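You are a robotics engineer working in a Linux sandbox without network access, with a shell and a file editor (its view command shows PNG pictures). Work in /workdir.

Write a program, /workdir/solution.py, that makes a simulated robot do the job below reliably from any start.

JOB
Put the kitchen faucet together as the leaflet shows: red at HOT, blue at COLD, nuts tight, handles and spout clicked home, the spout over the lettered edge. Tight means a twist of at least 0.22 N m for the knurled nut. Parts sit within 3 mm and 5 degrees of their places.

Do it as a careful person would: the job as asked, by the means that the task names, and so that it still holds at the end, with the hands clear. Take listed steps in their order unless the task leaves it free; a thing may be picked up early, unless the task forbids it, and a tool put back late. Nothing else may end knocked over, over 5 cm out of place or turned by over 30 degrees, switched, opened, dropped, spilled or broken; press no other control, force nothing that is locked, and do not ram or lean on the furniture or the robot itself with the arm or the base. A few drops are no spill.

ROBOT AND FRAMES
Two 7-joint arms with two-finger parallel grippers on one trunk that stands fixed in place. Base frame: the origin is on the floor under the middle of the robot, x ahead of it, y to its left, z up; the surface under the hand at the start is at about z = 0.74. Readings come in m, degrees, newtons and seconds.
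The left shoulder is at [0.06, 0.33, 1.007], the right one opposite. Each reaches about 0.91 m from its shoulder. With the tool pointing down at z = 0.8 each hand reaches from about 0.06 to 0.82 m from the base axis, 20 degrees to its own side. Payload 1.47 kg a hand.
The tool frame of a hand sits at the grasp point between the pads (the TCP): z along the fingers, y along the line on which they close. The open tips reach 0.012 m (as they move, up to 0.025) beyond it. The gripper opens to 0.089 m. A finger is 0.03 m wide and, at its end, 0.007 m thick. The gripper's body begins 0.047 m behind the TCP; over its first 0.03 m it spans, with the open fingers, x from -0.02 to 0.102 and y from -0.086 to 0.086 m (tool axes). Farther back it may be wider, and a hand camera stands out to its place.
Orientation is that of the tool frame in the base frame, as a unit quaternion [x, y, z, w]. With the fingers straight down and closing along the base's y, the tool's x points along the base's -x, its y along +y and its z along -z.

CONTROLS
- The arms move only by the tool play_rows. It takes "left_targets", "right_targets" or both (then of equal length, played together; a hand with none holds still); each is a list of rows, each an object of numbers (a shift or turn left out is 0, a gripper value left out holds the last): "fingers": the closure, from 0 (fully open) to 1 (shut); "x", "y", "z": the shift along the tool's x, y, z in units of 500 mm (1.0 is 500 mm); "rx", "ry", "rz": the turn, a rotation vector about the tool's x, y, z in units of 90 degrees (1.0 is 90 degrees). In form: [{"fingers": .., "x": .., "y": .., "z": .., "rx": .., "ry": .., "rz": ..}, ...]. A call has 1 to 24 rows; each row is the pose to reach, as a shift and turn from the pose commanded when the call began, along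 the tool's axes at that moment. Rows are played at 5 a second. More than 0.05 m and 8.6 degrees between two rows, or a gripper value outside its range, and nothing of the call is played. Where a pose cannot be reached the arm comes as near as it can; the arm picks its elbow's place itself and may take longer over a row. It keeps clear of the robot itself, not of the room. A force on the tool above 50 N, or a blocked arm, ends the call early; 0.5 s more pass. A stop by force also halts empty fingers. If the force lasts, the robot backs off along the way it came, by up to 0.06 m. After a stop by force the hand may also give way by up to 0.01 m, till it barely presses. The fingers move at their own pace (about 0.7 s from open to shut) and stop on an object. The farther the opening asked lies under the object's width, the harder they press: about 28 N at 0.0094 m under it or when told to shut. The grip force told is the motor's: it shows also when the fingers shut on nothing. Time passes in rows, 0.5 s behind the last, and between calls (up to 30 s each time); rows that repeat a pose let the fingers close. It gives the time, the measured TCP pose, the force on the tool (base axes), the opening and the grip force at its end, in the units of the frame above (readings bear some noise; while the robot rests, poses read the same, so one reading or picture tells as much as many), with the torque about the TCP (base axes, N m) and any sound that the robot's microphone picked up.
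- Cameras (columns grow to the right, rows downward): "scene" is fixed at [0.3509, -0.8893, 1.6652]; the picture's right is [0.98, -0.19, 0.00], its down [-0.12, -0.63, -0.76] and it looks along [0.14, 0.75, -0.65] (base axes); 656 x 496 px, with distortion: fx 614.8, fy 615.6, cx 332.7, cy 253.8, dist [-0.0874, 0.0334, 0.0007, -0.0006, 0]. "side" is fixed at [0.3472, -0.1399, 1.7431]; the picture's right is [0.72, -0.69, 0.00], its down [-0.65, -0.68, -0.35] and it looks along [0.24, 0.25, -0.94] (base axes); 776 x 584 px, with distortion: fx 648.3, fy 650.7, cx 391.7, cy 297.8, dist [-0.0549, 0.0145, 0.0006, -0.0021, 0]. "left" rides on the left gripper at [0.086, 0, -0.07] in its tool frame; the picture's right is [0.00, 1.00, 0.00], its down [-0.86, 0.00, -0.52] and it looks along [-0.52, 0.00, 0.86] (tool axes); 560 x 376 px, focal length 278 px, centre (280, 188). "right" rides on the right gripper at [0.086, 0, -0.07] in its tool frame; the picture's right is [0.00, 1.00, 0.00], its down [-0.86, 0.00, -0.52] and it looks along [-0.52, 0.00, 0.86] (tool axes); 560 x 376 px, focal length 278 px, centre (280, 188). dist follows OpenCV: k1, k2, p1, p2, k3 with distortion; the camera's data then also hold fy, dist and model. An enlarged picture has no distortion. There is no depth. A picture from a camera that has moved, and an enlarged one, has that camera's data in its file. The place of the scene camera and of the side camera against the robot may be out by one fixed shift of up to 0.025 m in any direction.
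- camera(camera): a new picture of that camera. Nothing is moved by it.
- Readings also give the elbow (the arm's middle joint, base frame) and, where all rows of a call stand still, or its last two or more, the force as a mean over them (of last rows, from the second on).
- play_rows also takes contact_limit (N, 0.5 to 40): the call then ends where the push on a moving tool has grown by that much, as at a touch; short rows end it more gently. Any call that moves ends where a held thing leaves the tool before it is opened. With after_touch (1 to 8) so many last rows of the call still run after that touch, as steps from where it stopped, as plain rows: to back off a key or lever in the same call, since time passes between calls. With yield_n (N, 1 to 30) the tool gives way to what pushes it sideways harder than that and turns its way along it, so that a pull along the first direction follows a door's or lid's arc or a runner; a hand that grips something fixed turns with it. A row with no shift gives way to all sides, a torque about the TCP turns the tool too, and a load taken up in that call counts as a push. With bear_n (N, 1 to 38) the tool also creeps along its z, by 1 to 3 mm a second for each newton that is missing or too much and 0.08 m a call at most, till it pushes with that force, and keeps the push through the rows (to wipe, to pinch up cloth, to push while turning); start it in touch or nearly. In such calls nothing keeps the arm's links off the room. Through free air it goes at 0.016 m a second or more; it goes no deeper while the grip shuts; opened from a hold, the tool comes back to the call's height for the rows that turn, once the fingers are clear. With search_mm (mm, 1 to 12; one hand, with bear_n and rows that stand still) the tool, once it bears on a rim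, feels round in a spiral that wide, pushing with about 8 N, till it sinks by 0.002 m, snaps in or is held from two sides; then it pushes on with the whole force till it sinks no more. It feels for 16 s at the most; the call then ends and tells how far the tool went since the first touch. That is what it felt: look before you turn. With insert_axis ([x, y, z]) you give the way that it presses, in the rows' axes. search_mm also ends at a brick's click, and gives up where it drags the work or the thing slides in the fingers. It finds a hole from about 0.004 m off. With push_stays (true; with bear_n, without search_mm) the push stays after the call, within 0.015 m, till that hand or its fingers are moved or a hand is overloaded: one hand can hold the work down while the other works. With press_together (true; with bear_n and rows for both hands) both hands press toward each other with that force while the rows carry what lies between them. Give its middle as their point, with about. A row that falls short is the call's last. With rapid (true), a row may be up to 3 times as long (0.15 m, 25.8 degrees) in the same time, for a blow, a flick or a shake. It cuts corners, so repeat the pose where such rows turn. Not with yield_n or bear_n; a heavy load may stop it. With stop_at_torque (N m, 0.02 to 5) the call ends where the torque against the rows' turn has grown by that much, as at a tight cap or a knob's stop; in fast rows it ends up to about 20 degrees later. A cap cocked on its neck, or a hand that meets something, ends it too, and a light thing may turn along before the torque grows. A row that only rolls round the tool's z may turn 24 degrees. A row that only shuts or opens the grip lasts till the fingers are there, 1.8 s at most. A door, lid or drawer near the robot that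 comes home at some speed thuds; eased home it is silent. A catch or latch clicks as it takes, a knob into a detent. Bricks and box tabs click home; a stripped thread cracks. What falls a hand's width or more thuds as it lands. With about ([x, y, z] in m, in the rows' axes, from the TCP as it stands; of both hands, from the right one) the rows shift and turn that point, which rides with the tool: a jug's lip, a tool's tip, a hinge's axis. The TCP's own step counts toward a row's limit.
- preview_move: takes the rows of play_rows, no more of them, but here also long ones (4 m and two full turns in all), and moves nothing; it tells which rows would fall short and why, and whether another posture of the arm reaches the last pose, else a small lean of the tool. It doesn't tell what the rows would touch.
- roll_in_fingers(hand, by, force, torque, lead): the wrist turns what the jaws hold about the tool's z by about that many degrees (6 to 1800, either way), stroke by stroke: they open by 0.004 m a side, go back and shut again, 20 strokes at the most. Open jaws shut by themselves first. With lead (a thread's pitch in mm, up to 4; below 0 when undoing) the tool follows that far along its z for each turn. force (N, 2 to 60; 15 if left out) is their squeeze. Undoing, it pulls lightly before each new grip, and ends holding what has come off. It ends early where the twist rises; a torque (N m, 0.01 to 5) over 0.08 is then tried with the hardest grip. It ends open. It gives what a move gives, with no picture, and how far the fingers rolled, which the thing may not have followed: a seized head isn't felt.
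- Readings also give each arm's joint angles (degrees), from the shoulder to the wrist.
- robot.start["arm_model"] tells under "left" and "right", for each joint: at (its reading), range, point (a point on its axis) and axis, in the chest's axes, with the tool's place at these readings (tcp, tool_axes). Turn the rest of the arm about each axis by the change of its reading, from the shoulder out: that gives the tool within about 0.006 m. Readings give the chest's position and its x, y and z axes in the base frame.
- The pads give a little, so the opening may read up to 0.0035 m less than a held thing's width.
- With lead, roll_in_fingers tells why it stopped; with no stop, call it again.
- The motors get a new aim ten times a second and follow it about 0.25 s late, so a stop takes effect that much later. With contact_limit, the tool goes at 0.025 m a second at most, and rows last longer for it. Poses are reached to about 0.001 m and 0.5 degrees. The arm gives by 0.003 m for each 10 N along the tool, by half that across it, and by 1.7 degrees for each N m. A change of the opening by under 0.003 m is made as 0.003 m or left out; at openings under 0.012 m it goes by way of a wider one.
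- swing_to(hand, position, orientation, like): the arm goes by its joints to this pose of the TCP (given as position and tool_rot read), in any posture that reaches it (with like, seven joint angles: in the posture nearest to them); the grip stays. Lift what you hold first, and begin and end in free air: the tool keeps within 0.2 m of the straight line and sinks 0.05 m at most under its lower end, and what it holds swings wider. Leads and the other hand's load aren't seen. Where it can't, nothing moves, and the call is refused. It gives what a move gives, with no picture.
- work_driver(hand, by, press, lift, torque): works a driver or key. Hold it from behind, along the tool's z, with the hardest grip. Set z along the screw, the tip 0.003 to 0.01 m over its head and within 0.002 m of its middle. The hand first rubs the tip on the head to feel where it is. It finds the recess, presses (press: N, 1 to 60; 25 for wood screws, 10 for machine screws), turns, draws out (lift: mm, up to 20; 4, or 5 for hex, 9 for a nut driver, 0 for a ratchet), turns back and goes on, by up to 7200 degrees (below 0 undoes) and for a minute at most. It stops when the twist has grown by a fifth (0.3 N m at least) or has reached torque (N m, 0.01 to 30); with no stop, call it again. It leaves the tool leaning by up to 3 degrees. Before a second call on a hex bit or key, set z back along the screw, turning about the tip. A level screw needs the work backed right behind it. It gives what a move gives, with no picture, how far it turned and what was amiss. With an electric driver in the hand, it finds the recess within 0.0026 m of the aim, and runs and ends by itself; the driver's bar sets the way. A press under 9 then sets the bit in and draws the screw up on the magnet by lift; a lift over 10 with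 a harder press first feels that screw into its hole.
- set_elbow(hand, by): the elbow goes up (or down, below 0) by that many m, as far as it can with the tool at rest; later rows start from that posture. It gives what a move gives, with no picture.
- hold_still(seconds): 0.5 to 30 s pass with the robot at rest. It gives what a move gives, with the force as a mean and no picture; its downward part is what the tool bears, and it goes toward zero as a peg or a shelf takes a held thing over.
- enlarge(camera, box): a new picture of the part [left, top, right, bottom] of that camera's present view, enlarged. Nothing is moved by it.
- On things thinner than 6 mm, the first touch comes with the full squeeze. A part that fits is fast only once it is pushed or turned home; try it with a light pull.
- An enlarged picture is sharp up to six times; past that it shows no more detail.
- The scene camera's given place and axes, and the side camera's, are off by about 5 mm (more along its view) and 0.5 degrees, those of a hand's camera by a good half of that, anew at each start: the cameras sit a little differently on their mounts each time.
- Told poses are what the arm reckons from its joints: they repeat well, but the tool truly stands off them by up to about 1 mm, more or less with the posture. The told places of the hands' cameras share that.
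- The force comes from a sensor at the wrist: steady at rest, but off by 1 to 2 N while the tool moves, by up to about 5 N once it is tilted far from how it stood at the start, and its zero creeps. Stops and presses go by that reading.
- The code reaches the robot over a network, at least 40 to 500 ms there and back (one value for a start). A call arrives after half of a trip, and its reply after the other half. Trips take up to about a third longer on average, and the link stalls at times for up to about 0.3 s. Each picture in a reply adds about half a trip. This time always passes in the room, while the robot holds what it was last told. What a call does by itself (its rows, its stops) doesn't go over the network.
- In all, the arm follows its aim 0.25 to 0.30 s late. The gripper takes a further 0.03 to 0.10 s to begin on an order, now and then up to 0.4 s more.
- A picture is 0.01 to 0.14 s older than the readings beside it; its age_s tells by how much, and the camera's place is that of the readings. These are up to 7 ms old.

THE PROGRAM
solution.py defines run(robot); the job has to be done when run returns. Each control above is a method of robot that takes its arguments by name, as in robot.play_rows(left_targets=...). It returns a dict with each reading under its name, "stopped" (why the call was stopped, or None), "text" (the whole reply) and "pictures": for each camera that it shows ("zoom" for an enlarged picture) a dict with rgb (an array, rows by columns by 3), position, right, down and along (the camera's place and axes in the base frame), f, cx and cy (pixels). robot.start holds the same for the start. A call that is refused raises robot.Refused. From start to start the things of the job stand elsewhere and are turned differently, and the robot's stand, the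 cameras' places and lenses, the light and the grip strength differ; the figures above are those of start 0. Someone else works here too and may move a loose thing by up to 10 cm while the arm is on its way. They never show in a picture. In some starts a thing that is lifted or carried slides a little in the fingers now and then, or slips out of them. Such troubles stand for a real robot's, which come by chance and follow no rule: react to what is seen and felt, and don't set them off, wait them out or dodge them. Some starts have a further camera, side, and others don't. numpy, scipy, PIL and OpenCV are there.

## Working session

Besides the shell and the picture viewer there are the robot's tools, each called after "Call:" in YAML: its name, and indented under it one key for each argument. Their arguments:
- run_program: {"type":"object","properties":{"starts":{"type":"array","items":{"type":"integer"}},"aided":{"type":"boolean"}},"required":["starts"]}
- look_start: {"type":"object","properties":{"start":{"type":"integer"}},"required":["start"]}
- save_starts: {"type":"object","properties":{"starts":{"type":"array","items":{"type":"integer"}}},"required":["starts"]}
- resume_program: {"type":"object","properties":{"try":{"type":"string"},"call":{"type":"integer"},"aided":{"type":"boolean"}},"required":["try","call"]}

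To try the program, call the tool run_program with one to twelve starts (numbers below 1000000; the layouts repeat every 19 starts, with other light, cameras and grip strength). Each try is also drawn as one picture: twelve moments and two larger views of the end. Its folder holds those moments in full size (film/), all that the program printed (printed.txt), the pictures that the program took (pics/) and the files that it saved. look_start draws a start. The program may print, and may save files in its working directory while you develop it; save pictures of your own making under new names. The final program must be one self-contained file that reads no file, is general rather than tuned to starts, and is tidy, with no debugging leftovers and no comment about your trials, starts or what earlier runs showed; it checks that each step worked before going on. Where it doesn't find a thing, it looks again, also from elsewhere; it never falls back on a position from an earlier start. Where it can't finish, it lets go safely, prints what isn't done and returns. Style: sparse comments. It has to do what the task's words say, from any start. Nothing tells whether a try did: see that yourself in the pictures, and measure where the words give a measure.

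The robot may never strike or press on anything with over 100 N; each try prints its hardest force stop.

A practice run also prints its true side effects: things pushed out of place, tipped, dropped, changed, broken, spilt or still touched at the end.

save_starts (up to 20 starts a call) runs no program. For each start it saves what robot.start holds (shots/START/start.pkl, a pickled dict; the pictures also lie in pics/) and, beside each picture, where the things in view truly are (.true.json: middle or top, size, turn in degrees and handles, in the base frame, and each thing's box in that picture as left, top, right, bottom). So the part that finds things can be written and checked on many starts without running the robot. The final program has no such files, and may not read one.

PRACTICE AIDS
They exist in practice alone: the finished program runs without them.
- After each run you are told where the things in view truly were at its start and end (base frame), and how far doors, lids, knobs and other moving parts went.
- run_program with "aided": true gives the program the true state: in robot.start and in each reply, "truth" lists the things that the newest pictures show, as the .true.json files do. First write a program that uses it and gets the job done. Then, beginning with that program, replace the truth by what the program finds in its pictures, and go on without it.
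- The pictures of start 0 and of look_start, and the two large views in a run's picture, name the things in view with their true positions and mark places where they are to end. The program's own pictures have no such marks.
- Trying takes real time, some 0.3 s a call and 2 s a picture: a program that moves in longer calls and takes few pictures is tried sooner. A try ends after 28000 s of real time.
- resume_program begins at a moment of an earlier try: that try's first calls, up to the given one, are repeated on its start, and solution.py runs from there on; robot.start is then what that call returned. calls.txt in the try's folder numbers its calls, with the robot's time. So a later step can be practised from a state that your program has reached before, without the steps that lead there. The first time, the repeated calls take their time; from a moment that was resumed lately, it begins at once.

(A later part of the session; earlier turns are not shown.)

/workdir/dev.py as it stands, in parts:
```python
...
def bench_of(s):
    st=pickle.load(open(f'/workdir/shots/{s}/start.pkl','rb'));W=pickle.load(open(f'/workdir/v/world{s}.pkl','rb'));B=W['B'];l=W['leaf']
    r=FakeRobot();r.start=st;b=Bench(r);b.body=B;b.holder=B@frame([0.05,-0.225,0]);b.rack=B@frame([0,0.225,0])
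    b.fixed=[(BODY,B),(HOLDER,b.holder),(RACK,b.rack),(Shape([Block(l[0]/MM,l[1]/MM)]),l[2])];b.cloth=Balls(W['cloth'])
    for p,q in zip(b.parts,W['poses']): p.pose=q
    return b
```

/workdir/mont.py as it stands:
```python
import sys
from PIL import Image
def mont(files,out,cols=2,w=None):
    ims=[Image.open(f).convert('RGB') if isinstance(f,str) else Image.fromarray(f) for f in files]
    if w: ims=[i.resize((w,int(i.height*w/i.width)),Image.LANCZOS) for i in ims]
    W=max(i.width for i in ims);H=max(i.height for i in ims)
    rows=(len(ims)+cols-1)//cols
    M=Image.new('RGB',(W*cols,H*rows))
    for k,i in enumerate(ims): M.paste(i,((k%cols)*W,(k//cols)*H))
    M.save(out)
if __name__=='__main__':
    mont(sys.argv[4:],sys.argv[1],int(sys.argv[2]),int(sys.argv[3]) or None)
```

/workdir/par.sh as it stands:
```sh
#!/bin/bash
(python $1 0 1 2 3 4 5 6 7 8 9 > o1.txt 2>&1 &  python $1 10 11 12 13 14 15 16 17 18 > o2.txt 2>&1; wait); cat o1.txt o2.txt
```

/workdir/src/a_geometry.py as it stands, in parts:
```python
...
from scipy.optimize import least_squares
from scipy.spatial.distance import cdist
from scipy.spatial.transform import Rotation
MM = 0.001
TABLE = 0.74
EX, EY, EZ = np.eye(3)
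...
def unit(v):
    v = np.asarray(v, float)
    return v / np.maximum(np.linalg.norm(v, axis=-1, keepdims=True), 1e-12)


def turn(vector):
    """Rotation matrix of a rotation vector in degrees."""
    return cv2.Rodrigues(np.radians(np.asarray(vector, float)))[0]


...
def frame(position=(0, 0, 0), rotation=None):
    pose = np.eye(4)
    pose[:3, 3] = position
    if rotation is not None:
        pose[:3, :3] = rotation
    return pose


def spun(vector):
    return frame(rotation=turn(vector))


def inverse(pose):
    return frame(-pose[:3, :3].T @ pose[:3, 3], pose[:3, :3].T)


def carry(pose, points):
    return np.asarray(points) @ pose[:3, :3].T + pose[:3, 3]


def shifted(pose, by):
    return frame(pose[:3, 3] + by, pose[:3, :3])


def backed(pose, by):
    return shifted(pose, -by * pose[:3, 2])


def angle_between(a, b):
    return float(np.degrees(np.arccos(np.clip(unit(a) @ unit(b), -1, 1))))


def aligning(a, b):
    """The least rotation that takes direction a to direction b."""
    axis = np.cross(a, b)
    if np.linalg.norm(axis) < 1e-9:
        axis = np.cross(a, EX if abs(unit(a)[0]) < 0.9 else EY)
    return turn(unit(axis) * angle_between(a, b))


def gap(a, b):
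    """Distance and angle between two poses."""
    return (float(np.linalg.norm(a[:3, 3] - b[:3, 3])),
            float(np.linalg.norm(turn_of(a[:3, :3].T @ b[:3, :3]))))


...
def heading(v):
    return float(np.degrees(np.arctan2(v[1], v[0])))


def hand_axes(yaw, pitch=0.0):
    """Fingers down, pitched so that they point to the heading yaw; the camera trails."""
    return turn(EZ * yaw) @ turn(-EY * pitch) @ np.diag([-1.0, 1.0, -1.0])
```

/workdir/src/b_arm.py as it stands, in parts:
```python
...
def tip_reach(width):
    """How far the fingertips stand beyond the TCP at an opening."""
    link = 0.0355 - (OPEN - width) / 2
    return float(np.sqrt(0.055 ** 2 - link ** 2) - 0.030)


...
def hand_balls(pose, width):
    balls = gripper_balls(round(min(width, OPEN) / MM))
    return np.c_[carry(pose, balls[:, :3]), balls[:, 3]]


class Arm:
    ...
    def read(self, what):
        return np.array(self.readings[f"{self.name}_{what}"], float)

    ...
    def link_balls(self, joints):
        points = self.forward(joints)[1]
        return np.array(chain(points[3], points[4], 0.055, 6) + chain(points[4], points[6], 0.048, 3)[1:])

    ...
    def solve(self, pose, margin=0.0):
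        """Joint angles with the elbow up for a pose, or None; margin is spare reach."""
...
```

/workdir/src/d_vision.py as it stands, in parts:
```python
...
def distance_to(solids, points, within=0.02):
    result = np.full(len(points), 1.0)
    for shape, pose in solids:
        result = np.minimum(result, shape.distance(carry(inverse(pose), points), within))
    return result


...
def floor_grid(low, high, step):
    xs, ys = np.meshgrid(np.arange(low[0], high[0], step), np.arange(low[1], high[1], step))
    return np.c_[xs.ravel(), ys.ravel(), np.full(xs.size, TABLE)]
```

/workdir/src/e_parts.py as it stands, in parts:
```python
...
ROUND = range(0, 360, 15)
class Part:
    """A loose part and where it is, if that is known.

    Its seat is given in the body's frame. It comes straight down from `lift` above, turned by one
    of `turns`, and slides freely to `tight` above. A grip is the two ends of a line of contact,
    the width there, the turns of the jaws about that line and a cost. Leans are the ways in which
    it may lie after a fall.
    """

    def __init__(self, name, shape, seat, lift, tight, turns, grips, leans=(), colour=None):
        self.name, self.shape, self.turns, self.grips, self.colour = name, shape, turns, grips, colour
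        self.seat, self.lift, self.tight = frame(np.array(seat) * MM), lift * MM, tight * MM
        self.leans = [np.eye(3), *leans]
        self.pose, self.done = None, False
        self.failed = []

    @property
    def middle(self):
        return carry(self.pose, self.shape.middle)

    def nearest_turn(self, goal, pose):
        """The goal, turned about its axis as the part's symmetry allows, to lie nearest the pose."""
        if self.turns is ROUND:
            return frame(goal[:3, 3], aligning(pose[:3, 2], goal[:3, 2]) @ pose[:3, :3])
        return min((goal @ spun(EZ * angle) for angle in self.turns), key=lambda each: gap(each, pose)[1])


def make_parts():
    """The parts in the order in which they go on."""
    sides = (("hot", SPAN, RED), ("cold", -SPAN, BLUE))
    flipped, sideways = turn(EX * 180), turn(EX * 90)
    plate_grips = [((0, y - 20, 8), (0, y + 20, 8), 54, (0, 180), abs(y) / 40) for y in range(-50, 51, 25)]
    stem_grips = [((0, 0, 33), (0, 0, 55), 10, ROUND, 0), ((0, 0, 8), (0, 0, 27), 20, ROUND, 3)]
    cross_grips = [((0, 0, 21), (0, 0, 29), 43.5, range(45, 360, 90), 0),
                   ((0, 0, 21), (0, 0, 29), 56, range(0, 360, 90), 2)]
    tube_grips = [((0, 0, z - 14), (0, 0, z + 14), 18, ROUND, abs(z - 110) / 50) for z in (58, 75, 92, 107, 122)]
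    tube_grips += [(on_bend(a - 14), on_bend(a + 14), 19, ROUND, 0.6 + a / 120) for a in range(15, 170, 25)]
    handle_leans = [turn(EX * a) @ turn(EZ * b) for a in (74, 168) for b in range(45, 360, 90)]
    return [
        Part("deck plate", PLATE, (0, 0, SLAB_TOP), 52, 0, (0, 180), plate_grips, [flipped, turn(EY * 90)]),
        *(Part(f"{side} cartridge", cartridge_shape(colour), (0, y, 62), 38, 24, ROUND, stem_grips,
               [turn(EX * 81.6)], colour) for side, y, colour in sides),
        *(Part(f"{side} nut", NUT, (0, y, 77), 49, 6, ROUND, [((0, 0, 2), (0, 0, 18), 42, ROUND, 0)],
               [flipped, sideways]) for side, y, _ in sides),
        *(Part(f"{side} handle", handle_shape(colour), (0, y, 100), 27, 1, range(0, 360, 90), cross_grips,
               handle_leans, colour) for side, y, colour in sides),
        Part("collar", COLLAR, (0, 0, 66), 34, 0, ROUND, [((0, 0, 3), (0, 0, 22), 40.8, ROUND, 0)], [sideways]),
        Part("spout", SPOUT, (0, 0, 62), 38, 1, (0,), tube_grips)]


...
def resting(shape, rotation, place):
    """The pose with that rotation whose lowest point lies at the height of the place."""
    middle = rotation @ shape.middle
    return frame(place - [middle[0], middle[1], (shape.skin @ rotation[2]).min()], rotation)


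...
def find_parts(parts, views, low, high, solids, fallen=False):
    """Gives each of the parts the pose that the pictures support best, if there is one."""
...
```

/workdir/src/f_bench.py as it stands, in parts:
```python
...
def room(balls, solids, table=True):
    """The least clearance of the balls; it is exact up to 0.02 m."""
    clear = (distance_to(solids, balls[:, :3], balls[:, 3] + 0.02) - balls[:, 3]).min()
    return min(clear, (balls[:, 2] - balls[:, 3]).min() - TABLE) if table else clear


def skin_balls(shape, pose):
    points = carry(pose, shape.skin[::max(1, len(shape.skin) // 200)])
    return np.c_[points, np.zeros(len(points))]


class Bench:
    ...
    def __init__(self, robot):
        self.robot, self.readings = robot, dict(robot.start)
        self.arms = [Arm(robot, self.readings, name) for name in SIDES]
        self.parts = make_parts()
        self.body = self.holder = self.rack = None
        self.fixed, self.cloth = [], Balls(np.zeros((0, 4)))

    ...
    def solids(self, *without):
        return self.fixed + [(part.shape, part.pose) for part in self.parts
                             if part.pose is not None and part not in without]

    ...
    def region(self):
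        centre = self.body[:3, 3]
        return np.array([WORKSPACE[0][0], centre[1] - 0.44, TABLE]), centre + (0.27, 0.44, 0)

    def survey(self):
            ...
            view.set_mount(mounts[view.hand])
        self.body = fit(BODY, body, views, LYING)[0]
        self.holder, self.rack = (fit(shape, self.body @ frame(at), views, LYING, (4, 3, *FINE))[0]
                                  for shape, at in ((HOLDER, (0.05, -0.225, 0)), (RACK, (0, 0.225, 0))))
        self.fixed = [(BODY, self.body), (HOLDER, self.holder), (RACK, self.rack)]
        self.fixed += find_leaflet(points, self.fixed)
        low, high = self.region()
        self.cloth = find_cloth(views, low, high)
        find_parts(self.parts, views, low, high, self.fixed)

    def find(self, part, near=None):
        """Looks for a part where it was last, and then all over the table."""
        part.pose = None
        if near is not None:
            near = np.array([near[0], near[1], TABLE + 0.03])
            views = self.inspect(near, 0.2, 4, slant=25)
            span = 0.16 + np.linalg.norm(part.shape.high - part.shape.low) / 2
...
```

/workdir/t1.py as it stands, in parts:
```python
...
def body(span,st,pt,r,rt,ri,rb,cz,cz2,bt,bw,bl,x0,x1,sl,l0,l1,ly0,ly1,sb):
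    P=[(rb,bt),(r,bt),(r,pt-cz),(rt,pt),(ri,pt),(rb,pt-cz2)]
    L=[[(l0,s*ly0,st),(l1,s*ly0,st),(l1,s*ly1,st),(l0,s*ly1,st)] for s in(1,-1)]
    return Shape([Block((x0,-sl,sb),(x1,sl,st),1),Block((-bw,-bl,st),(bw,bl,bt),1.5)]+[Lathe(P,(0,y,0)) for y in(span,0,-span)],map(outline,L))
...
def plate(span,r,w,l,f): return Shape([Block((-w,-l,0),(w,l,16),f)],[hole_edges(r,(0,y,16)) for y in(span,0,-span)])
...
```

```bash
cd /workdir; cat > src/g_plan.py <<'E'
# ---------------------------------------------------------------- grasps

# How much wider than the part the jaws open, the clearance and the spare reach asked, and the cost.
MARGINS = [(0.022, 0.006, 0.012, 0.0), (0.012, 0.003, 0.004, 0.8), (0.007, 0.0012, 0.001, 2.0)]
APPROACH = 0.065

Grasp = namedtuple("Grasp", "arm pinch width opening way_out goal")


def pinches(grips):
    """All ways to close the jaws on a part: the hand's poses in its frame, widths and costs."""
    poses, widths, costs = [], [], []
    for a, b, width, turns, cost in grips:
        a, b = np.array(a) * MM, np.array(b) * MM
        line = np.linspace(-0.5, 0.5, 12)[:, None] * np.linalg.norm(b - a) * EZ
        spins = np.array([frame((a + b) / 2, aligning(EZ, b - a) @ turn(EZ * (angle - 90))) for angle in turns])
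        for tilt, depth, aside in product((-8, 8, *range(0, 360, 15)), (2, 5, 8, 11, 15), (0, -8, 8)):
            tips = spun(EY * (180 + tilt)) @ frame((aside * MM, 0, depth * MM))
            x, _, z = carry(inverse(tips), line).T / MM
            contact = np.mean(np.clip(-z / 7, 0, 1) * np.clip((15.5 - abs(x)) / 3, 0, 1))
            if contact > 0.28:
                poses.append(spins @ backed(tips, tip_reach(width * MM)))
                widths += [width * MM] * len(spins)
                costs += [cost + 1.5 * (1 - contact) + abs(aside) / 25 + depth / 100] * len(spins)
    return np.concatenate(poses), np.array(widths), np.array(costs)


def level_shifts(lengths):
    return [turn(EZ * angle) @ EX * length * MM for length in lengths for angle in range(0, 360, 15)]


def slides_freely(shape, pose, steps, solids):
    before = np.minimum(distance_to(solids, carry(pose, shape.skin)), MM)
    return all((distance_to(solids, carry(shifted(pose, step), shape.skin)) > before - 1.5 * MM).all()
               for step in steps)


def way_out(shape, pose, solids):
    """The shortest level shift after which a part can be lifted straight up."""
    in_a_hole = distance_to(solids, carry(pose, shape.skin)).min() < -7 * MM
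    for shift in [] if in_a_hole else [np.zeros(3), *level_shifts((6, 12, 20, 30, 45))]:
        rises = [shift + EZ * rise * MM for rise in (3, 6, 10, 15, 22, 30, 40, 55)]
        if slides_freely(shape, pose, [*np.linspace(0, shift, 6)[1:], *rises], solids):
            return shift
    return np.zeros(3)


def reaches(arm, stops, spare, obstacles):
    """Whether the arm gets to all the poses in much the same posture."""
    postures = []
    for stop in stops:
        postures.append(arm.solve(stop, spare))
        if postures[-1] is None:
            return False
    return np.ptp(postures, axis=0).max() < 45 and room(arm.link_balls(postures[0]), obstacles) > 0.015


def plan_grasp(bench, part, pose, goals, grips=None, margins=MARGINS, steepest=68):
    """The best grasp that takes the part from the pose to one of the goals, or None."""
    obstacles = bench.obstacles(part)
    shift = way_out(part.shape, pose, bench.solids(part))
    poses, widths, costs = pinches(grips or part.grips)
    tilts = np.degrees(np.arccos(np.clip(-poses[:, :3, 2] @ np.array([pose, *goals])[:, 2, :3].T, -1, 1)))
    goal_tilts, tilts = tilts[:, 1:], np.array([tilts[:, 0], tilts[:, 1:].min(1)])
    costs = costs + ((tilts / 45) ** 2 + tilts / 40).sum(0)
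    for failed in part.failed:
        costs += 1.5 * (np.linalg.norm(poses[:, :3, 3] - failed[:3, 3], axis=1) < 0.02) * (
            np.einsum("nij,ij->n", poses[:, :3, :3], failed[:3, :3]) > 2.7)
    hands = pose @ poses
    tips = hands[:, 2, 3] + hands[:, 2, 2] * [tip_reach(width) for width in widths] - TABLE
    tips -= 0.0155 * abs(hands[:, 2, 0]) + (widths / 2 + 0.01) * abs(hands[:, 2, 1])
    usable = np.flatnonzero((tilts.max(0) < steepest) & (tips > 2.4 * MM))
    options = sorted((costs[k] + margin[3] + 0.6 * np.linalg.norm(hands[k, :3, 3] - arm.shoulder), k, m, a)
                     for k in usable for m, margin in enumerate(margins) for a, arm in enumerate(bench.arms)
                     if np.linalg.norm(hands[k, :3, 3] - 0.247 * hands[k, :3, 2] - arm.shoulder) < 0.725)
    order = np.argsort([gap(goal, pose)[1] * (len(part.turns) > 1) for goal in goals], kind="stable")

    @lru_cache(maxsize=None)
    def pick_room(k, m):
        closed = hand_balls(hands[k], widths[k] + 0.004)
        if room(closed, [(part.shape, pose)], False) < 0.5 * MM or room(closed, []) < 1.5 * MM:
            return -1
        opened = [hand_balls(backed(hands[k], by), widths[k] + margins[m][0]) for by in (0, 0.02, 0.04, APPROACH)]
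        clear = min(room(closed, obstacles, False), room(opened[0], obstacles, False))
        if clear < margins[m][1] or room(np.vstack(opened), [(part.shape, pose)], False) < MM:
            return -1
        lifted = [hand_balls(shifted(hands[k], shift + rise * EZ), widths[k]) for rise in (0, 0.02, 0.04)]
        return min(clear, room(np.vstack(opened[1:] + lifted), obstacles, False))

    @lru_cache(maxsize=None)
    def can_place(rounded, width, m, a):
        hand = np.array(rounded).reshape(4, 4)
        stops = (hand, shifted(hand, part.lift * EZ), backed(hand, 0.04))
        if not reaches(bench.arms[a], stops, margins[m][2], obstacles):
            return False
        balls = [hand_balls(shifted(hand, rise * EZ), width) for rise in (0, part.lift / 2, part.lift)]
        balls += [hand_balls(backed(hand, by), width + margins[m][0]) for by in (0, 0.02, 0.04)]
        return room(np.vstack(balls), obstacles) > margins[m][1] / 4 + MM

    for _, k, m, a in options[:15000]:
        arm, hand = bench.arms[a], hands[k]
        stops = (hand, backed(hand, APPROACH), shifted(hand, shift + 0.04 * EZ))
        if pick_room(k, m) < margins[m][1] or not reaches(arm, stops, margins[m][2], obstacles):
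            continue
        for g in order[goal_tilts[k, order] < min(tilts[1, k] + 10, steepest)]:
            if can_place(tuple((goals[g] @ poses[k]).round(5).ravel()), widths[k], m, a):
                return Grasp(arm, poses[k], widths[k], min(widths[k] + margins[m][0], OPEN), shift, goals[g])
    return None


def turned(goal, turns):
    return [goal @ spun(EZ * angle) for angle in turns]


def holder_goals(bench):
    """The spout upright in its holder, the bend away from the faucet."""
    upright = frame(bench.holder[:3, 3], bench.body[:3, :3])
    goals = turned(upright, sorted(range(30, 151, 15), key=lambda angle: abs(angle - 70)))
    others = [solid for solid in bench.obstacles(bench.parts[-1]) if solid[0] is not HOLDER]
    return [goal for goal in goals if room(skin_balls(SPOUT, goal), others, False) > 0.012]


def free_rest(bench, part, rotation):
    """The roomiest place on the table near the robot for a part that is turned so, or None."""
    spots = floor_grid(*bench.region(), 0.015)
    pose = resting(part.shape, rotation, np.zeros(3))
    skin = carry(pose, part.shape.skin[::max(1, len(part.shape.skin) // 40)])
    inside = (spots[:, None, :2] + skin[:, :2]) @ bench.known_table[:, :2].T + bench.known_table[:, 2] < 0.015
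    spots = spots[inside.all((1, 2))]
    clear = distance_to(bench.obstacles(part), (spots[:, None] + skin).reshape(-1, 3), 0.05)
    clear = clear.reshape(len(spots), len(skin)).min(1)
    if not (clear > 0.012).any():
        return None
    worth = np.minimum(clear, 0.045) - 0.05 * np.linalg.norm(spots - (0.5, 0, TABLE), axis=1) - (clear <= 0.012)
    return shifted(pose, spots[worth.argmax()])


def plan_by_stages(bench, part, goals, grips=None):
    """A grasp that lays the part down so that a second one gets it to a goal, or None."""
    for margins, lean in product((MARGINS[:2], MARGINS), part.leans):
        for yaw in (0,) if lean[2, 2] > 0.999 and part.turns is ROUND else range(0, 360, 30):
            rest = free_rest(bench, part, turn(EZ * yaw) @ lean)
            if rest is None or angle_between(rest[2, :3], part.pose[2, :3]) > 130 and part.turns is not ROUND:
                continue
            if plan_grasp(bench, part, rest, goals, grips, margins[:2], 55):
                grasp = plan_grasp(bench, part, part.pose, turned(rest, part.turns), None, margins)
                if grasp:
                    return grasp
    return None


def plan_drag(bench, plate, goals):
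    """How to draw the plate into the open by a corner of the shut fingers in its middle hole.

    Returns the arm, the hand's pose in the plate's frame and the shift, or None.
    """
    obstacles, hooks = bench.obstacles(plate), []
    for roll, pitch, side in product((0, 12, -12), (35, -35, 50, -50), (90, -90)):
        rotation = turn(EY * roll) @ hand_axes(side, pitch)
        corner = np.array([0.015 * np.sign(-rotation[2, 0]), 0, tip_reach(0)])
        hooks.append(frame(0.008 * EZ - rotation @ corner, rotation))
    arms = sorted(bench.arms, key=lambda arm: np.linalg.norm(arm.shoulder - plate.middle))
    for margins in (MARGINS[:1], MARGINS[:2]):
        for shift in level_shifts((12, 20, 28, 36, 50)):
            pose = shifted(plate.pose, shift)
            if abs(unit(shift) @ pose[:3, 0]) < 0.7 or not slides_freely(
                    PLATE, plate.pose, np.linspace(0, 1.15 * shift, 6)[1:], obstacles):
                continue
            if not plan_grasp(bench, plate, pose, goals, None, margins, 20):
                continue
            for hook, arm in product(hooks, arms):
                hand = plate.pose @ hook
                stops = [hand, shifted(hand, 1.3 * shift), shifted(hand, 0.04 * EZ)]
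                if room(np.vstack([hand_balls(stop, 0) for stop in stops]), obstacles, False) > 0.004 \
                        and reaches(arm, stops, 0.008, obstacles):
                    return arm, hook, shift
    return None


E
python - <<'E'
import re
p='/workdir/src/e_parts.py';s=open(p).read()
s=s.replace('''    def __init__(self, name, shape, seat, lift, tight, turns, grips, leans=(), colour=None):''','''    def __init__(self, name, shape, seat, lift, tight, turns, grips, leans, colour=None):''')
s=s.replace("self.leans = [np.eye(3), *leans]","self.leans = leans")
s=s.replace('flipped, sideways = turn(EX * 180), turn(EX * 90)','upright, flipped, sideways = np.eye(3), turn(EX * 180), turn(EX * 90)')
s=s.replace('plate_grips = [((0, y - 20, 8), (0, y + 20, 8), 54, (0, 180), abs(y) / 40) for y in range(-50, 51, 25)]','plate_grips = [((0, y - 20, 8), (0, y + 20, 8), 54, (0, 180), abs(y) / 20) for y in (-20, 0, 20)]')
s=s.replace('handle_leans = [turn','handle_leans = [upright] + [turn')
s=s.replace('[flipped, turn(EY * 90)])','[upright, turn(EY * 90), flipped])')
s=s.replace('[turn(EX * 81.6)], colour)','[upright, turn(EX * 81.6)], colour)')
s=s.replace('[flipped, sideways]) for','[upright, sideways, flipped]) for')
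s=s.replace('''40.8, ROUND, 0)], [sideways]),''','''40.8, ROUND, 0)],
             [upright, sideways]),''')
s=s.replace('(0,), tube_grips)]','(0,), tube_grips, [turn(EX * 94), turn(EX * -94)])]')
s=s.replace('''Leans are the ways in which
    it may lie after a fall.''','''Leans are the ways in which
    it can rest on the table.''')
open(p,'w').write(s)
p='/workdir/src/f_bench.py';s=open(p).read()
s=s.replace("self.body = self.holder = self.rack = None","self.body = self.holder = self.rack = self.known_table = None")
s=s.replace('''        find_parts(self.parts, views, low, high, self.fixed)
''','''        find_parts(self.parts, views, low, high, self.fixed)
        self.map_table()

    def map_table(self):
        """The table surely reaches as far as the things that lie on it."""
        points = np.vstack([carry(pose, shape.skin) for shape, pose in self.solids()] + [self.cloth.balls[:, :3]])
        self.known_table = ConvexHull(points[abs(points[:, 2] - TABLE - 0.015) < 0.02, :2]).equations
''')
open(p,'w').write(s)
p='/workdir/src/a_geometry.py';s=open(p).read()
s=s.replace("from scipy.spatial.distance","from scipy.spatial import ConvexHull\nfrom scipy.spatial.distance")
open(p,'w').write(s)
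p='/workdir/dev.py';s=open(p).read()
s=s.replace("p.pose=q\n    return b","p.pose=q\n    b.map_table()\n    return b")
open(p,'w').write(s)
E
cat > t18.py <<'E'
from dev import *
def d(p,g):
    txt=' %s%.0f/%.0f+%.0f'%(g.arm.name[0],angle_between((p.pose@g.pinch)[:3,2],-EZ),angle_between((g.goal@g.pinch)[:3,2],-EZ),(g.opening-g.width)/MM)
    if g.way_out.any(): txt+='w%.0f'%(np.linalg.norm(g.way_out)/MM)
    if p.shape in(SPOUT,): txt+=str(np.round(carry(g.pinch,EZ*0.015)/MM).astype(int).tolist()).replace(' ','')
    p.pose=g.goal
    return txt
for s in map(int,sys.argv[1:]):
    b=bench_of(s);txt=f'{s}:';t0=time.time()
    for p in [b.parts[-1]]+b.parts:
        first=txt.endswith(':')
        goals=holder_goals(b) if first else turned(b.body@p.seat,p.turns)
        g=plan_grasp(b,p,p.pose,goals,margins=MARGINS[:2] if p.shape is PLATE else MARGINS)
        if g is None and p.shape is PLATE:
            r=plan_drag(b,p,goals)
            if r: txt+=' drag%.0f@%.0f'%(np.linalg.norm(r[2])/MM,heading(r[2]));p.pose=shifted(p.pose,r[2]);g=plan_grasp(b,p,p.pose,goals)
        if g is None:
            g=plan_by_stages(b,p,goals)
            if g: txt+=' via'+d(p,g)+str(p.middle.round(2));g=plan_grasp(b,p,p.pose,goals)
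        if g is None: txt+=' NONE';p.pose=goals[0];continue
        txt+=d(p,g)
        if first: txt+='y%.0f'%heading(g.goal[:,0])
    print(txt.replace('0/0+22','.'),'%.0fs'%(time.time()-t0),flush=True)
E
time ./par.sh t18.py
```

```text
0: r58/30+22[-2,6,102]y75 drag20@150 l. l. l8/8+22 l. l8/8+22 l. r. l. r7/7+22[-3,0,144] 8s
1: via r18/18+12[2,7,105][ 0.71 -0.25  0.75] r34/60+12w6[0,4,60]y75 r0/0+12 r8/8+22 l15/15+22 l. r. r8/8+22 r. r. r.[0,0,117] 23s
2: via r32/32+12[-4,7,56][ 0.53 -0.2   0.75] r34/60+22[0,7,126]y75 drag36@150 l0/0+12 l15/15+22 l15/15+22 l. l15/15+22 l. r. l. r5/5+22[-87,0,162] 41s
3: r27/45+22[2,-3,96]y150 drag20@165 r0/0+12 r8/8+22 r15/15+12 l. r. r. r. r. r.[0,0,117] 17s
4: r36/45+22w6[0,-1,121]y75 drag12@150 l0/0+12 l8/8+22 l8/8+22 l. l8/8+22 l. r. r. r7/7+22[-3,0,144] 9s
5: NONE r0/0+12 r8/8+22 l15/15+22 l. r. l. r. l. r.[0,0,117] 23s
6: r38/45+22w6[-2,3,103]y150 drag12@150 r0/0+12 l. l15/15+12 l. r. l. r. r. r.[0,0,117] 5s
7: r35/59+22[-27,-3,183]y150 r0/0+12 l. r8/8+22 l. r. r. r. r. r.[0,0,117] 7s
8: r33/60+22[1,4,109]y75 drag20@150 r. l15/15+22 l15/15+22 l. r. r. r. r. r.[0,0,117] 6s
9: r14/58+22[-14,7,171]y75 drag12@150 r. r8/8+22 r15/15+22 l. r. r. r. r. r.[0,0,117] 13s
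10: r32/63+22[-72,4,182]y75 drag12@150 l0/0+12 l. l15/15+12 l. l8/8+22 l. r8/8+22 l. r23/23+22[-1,0,144] 12s
11: r51/45+12[-2,-9,73]y30 l. l. r. l. r. l. r. r. r.[0,0,117] 5s
12: r40/45+12[0,-1,57]y105 drag28@165 r. r8/8+22 l30/30+22 l. r. r. r. r. r.[0,0,117] 34s
13: r8/45+22w6[-1,0,106]y90 l0/0+12 l8/8+22 l15/15+22 l. r8/8+22 l. r. r8/8+22 r23/23+22[-1,0,144] 19s
14: r26/45+22[0,-1,121]y75 drag20@150 r0/0+12 l8/8+22 r8/8+22 r. r. r. r. r. r.[0,0,117] 9s
15: r35/57+22[-30,2,181]y75 drag28@150 r. l8/8+22 r. l. r. r. r. r. r.[0,0,117] 10s
16: r35/60+22w6[-2,7,79]y75 r. l15/15+22 l15/15+12 l. r. r. r. r. r.[0,0,117] 11s
17: r51/45+22[-2,9,56]y75 drag20@165 l. l. l. l. l. l. r. l. l15/15+22[3,6,100] 10s
18: r47/45+12[-1,-5,69]y30 drag28@150 l0/0+12 l. l. l. l. l. r. l. r15/15+22[-2,0,144] 36s
real	2m32.845s
user	4m53.600s
sys	0m1.993s
```

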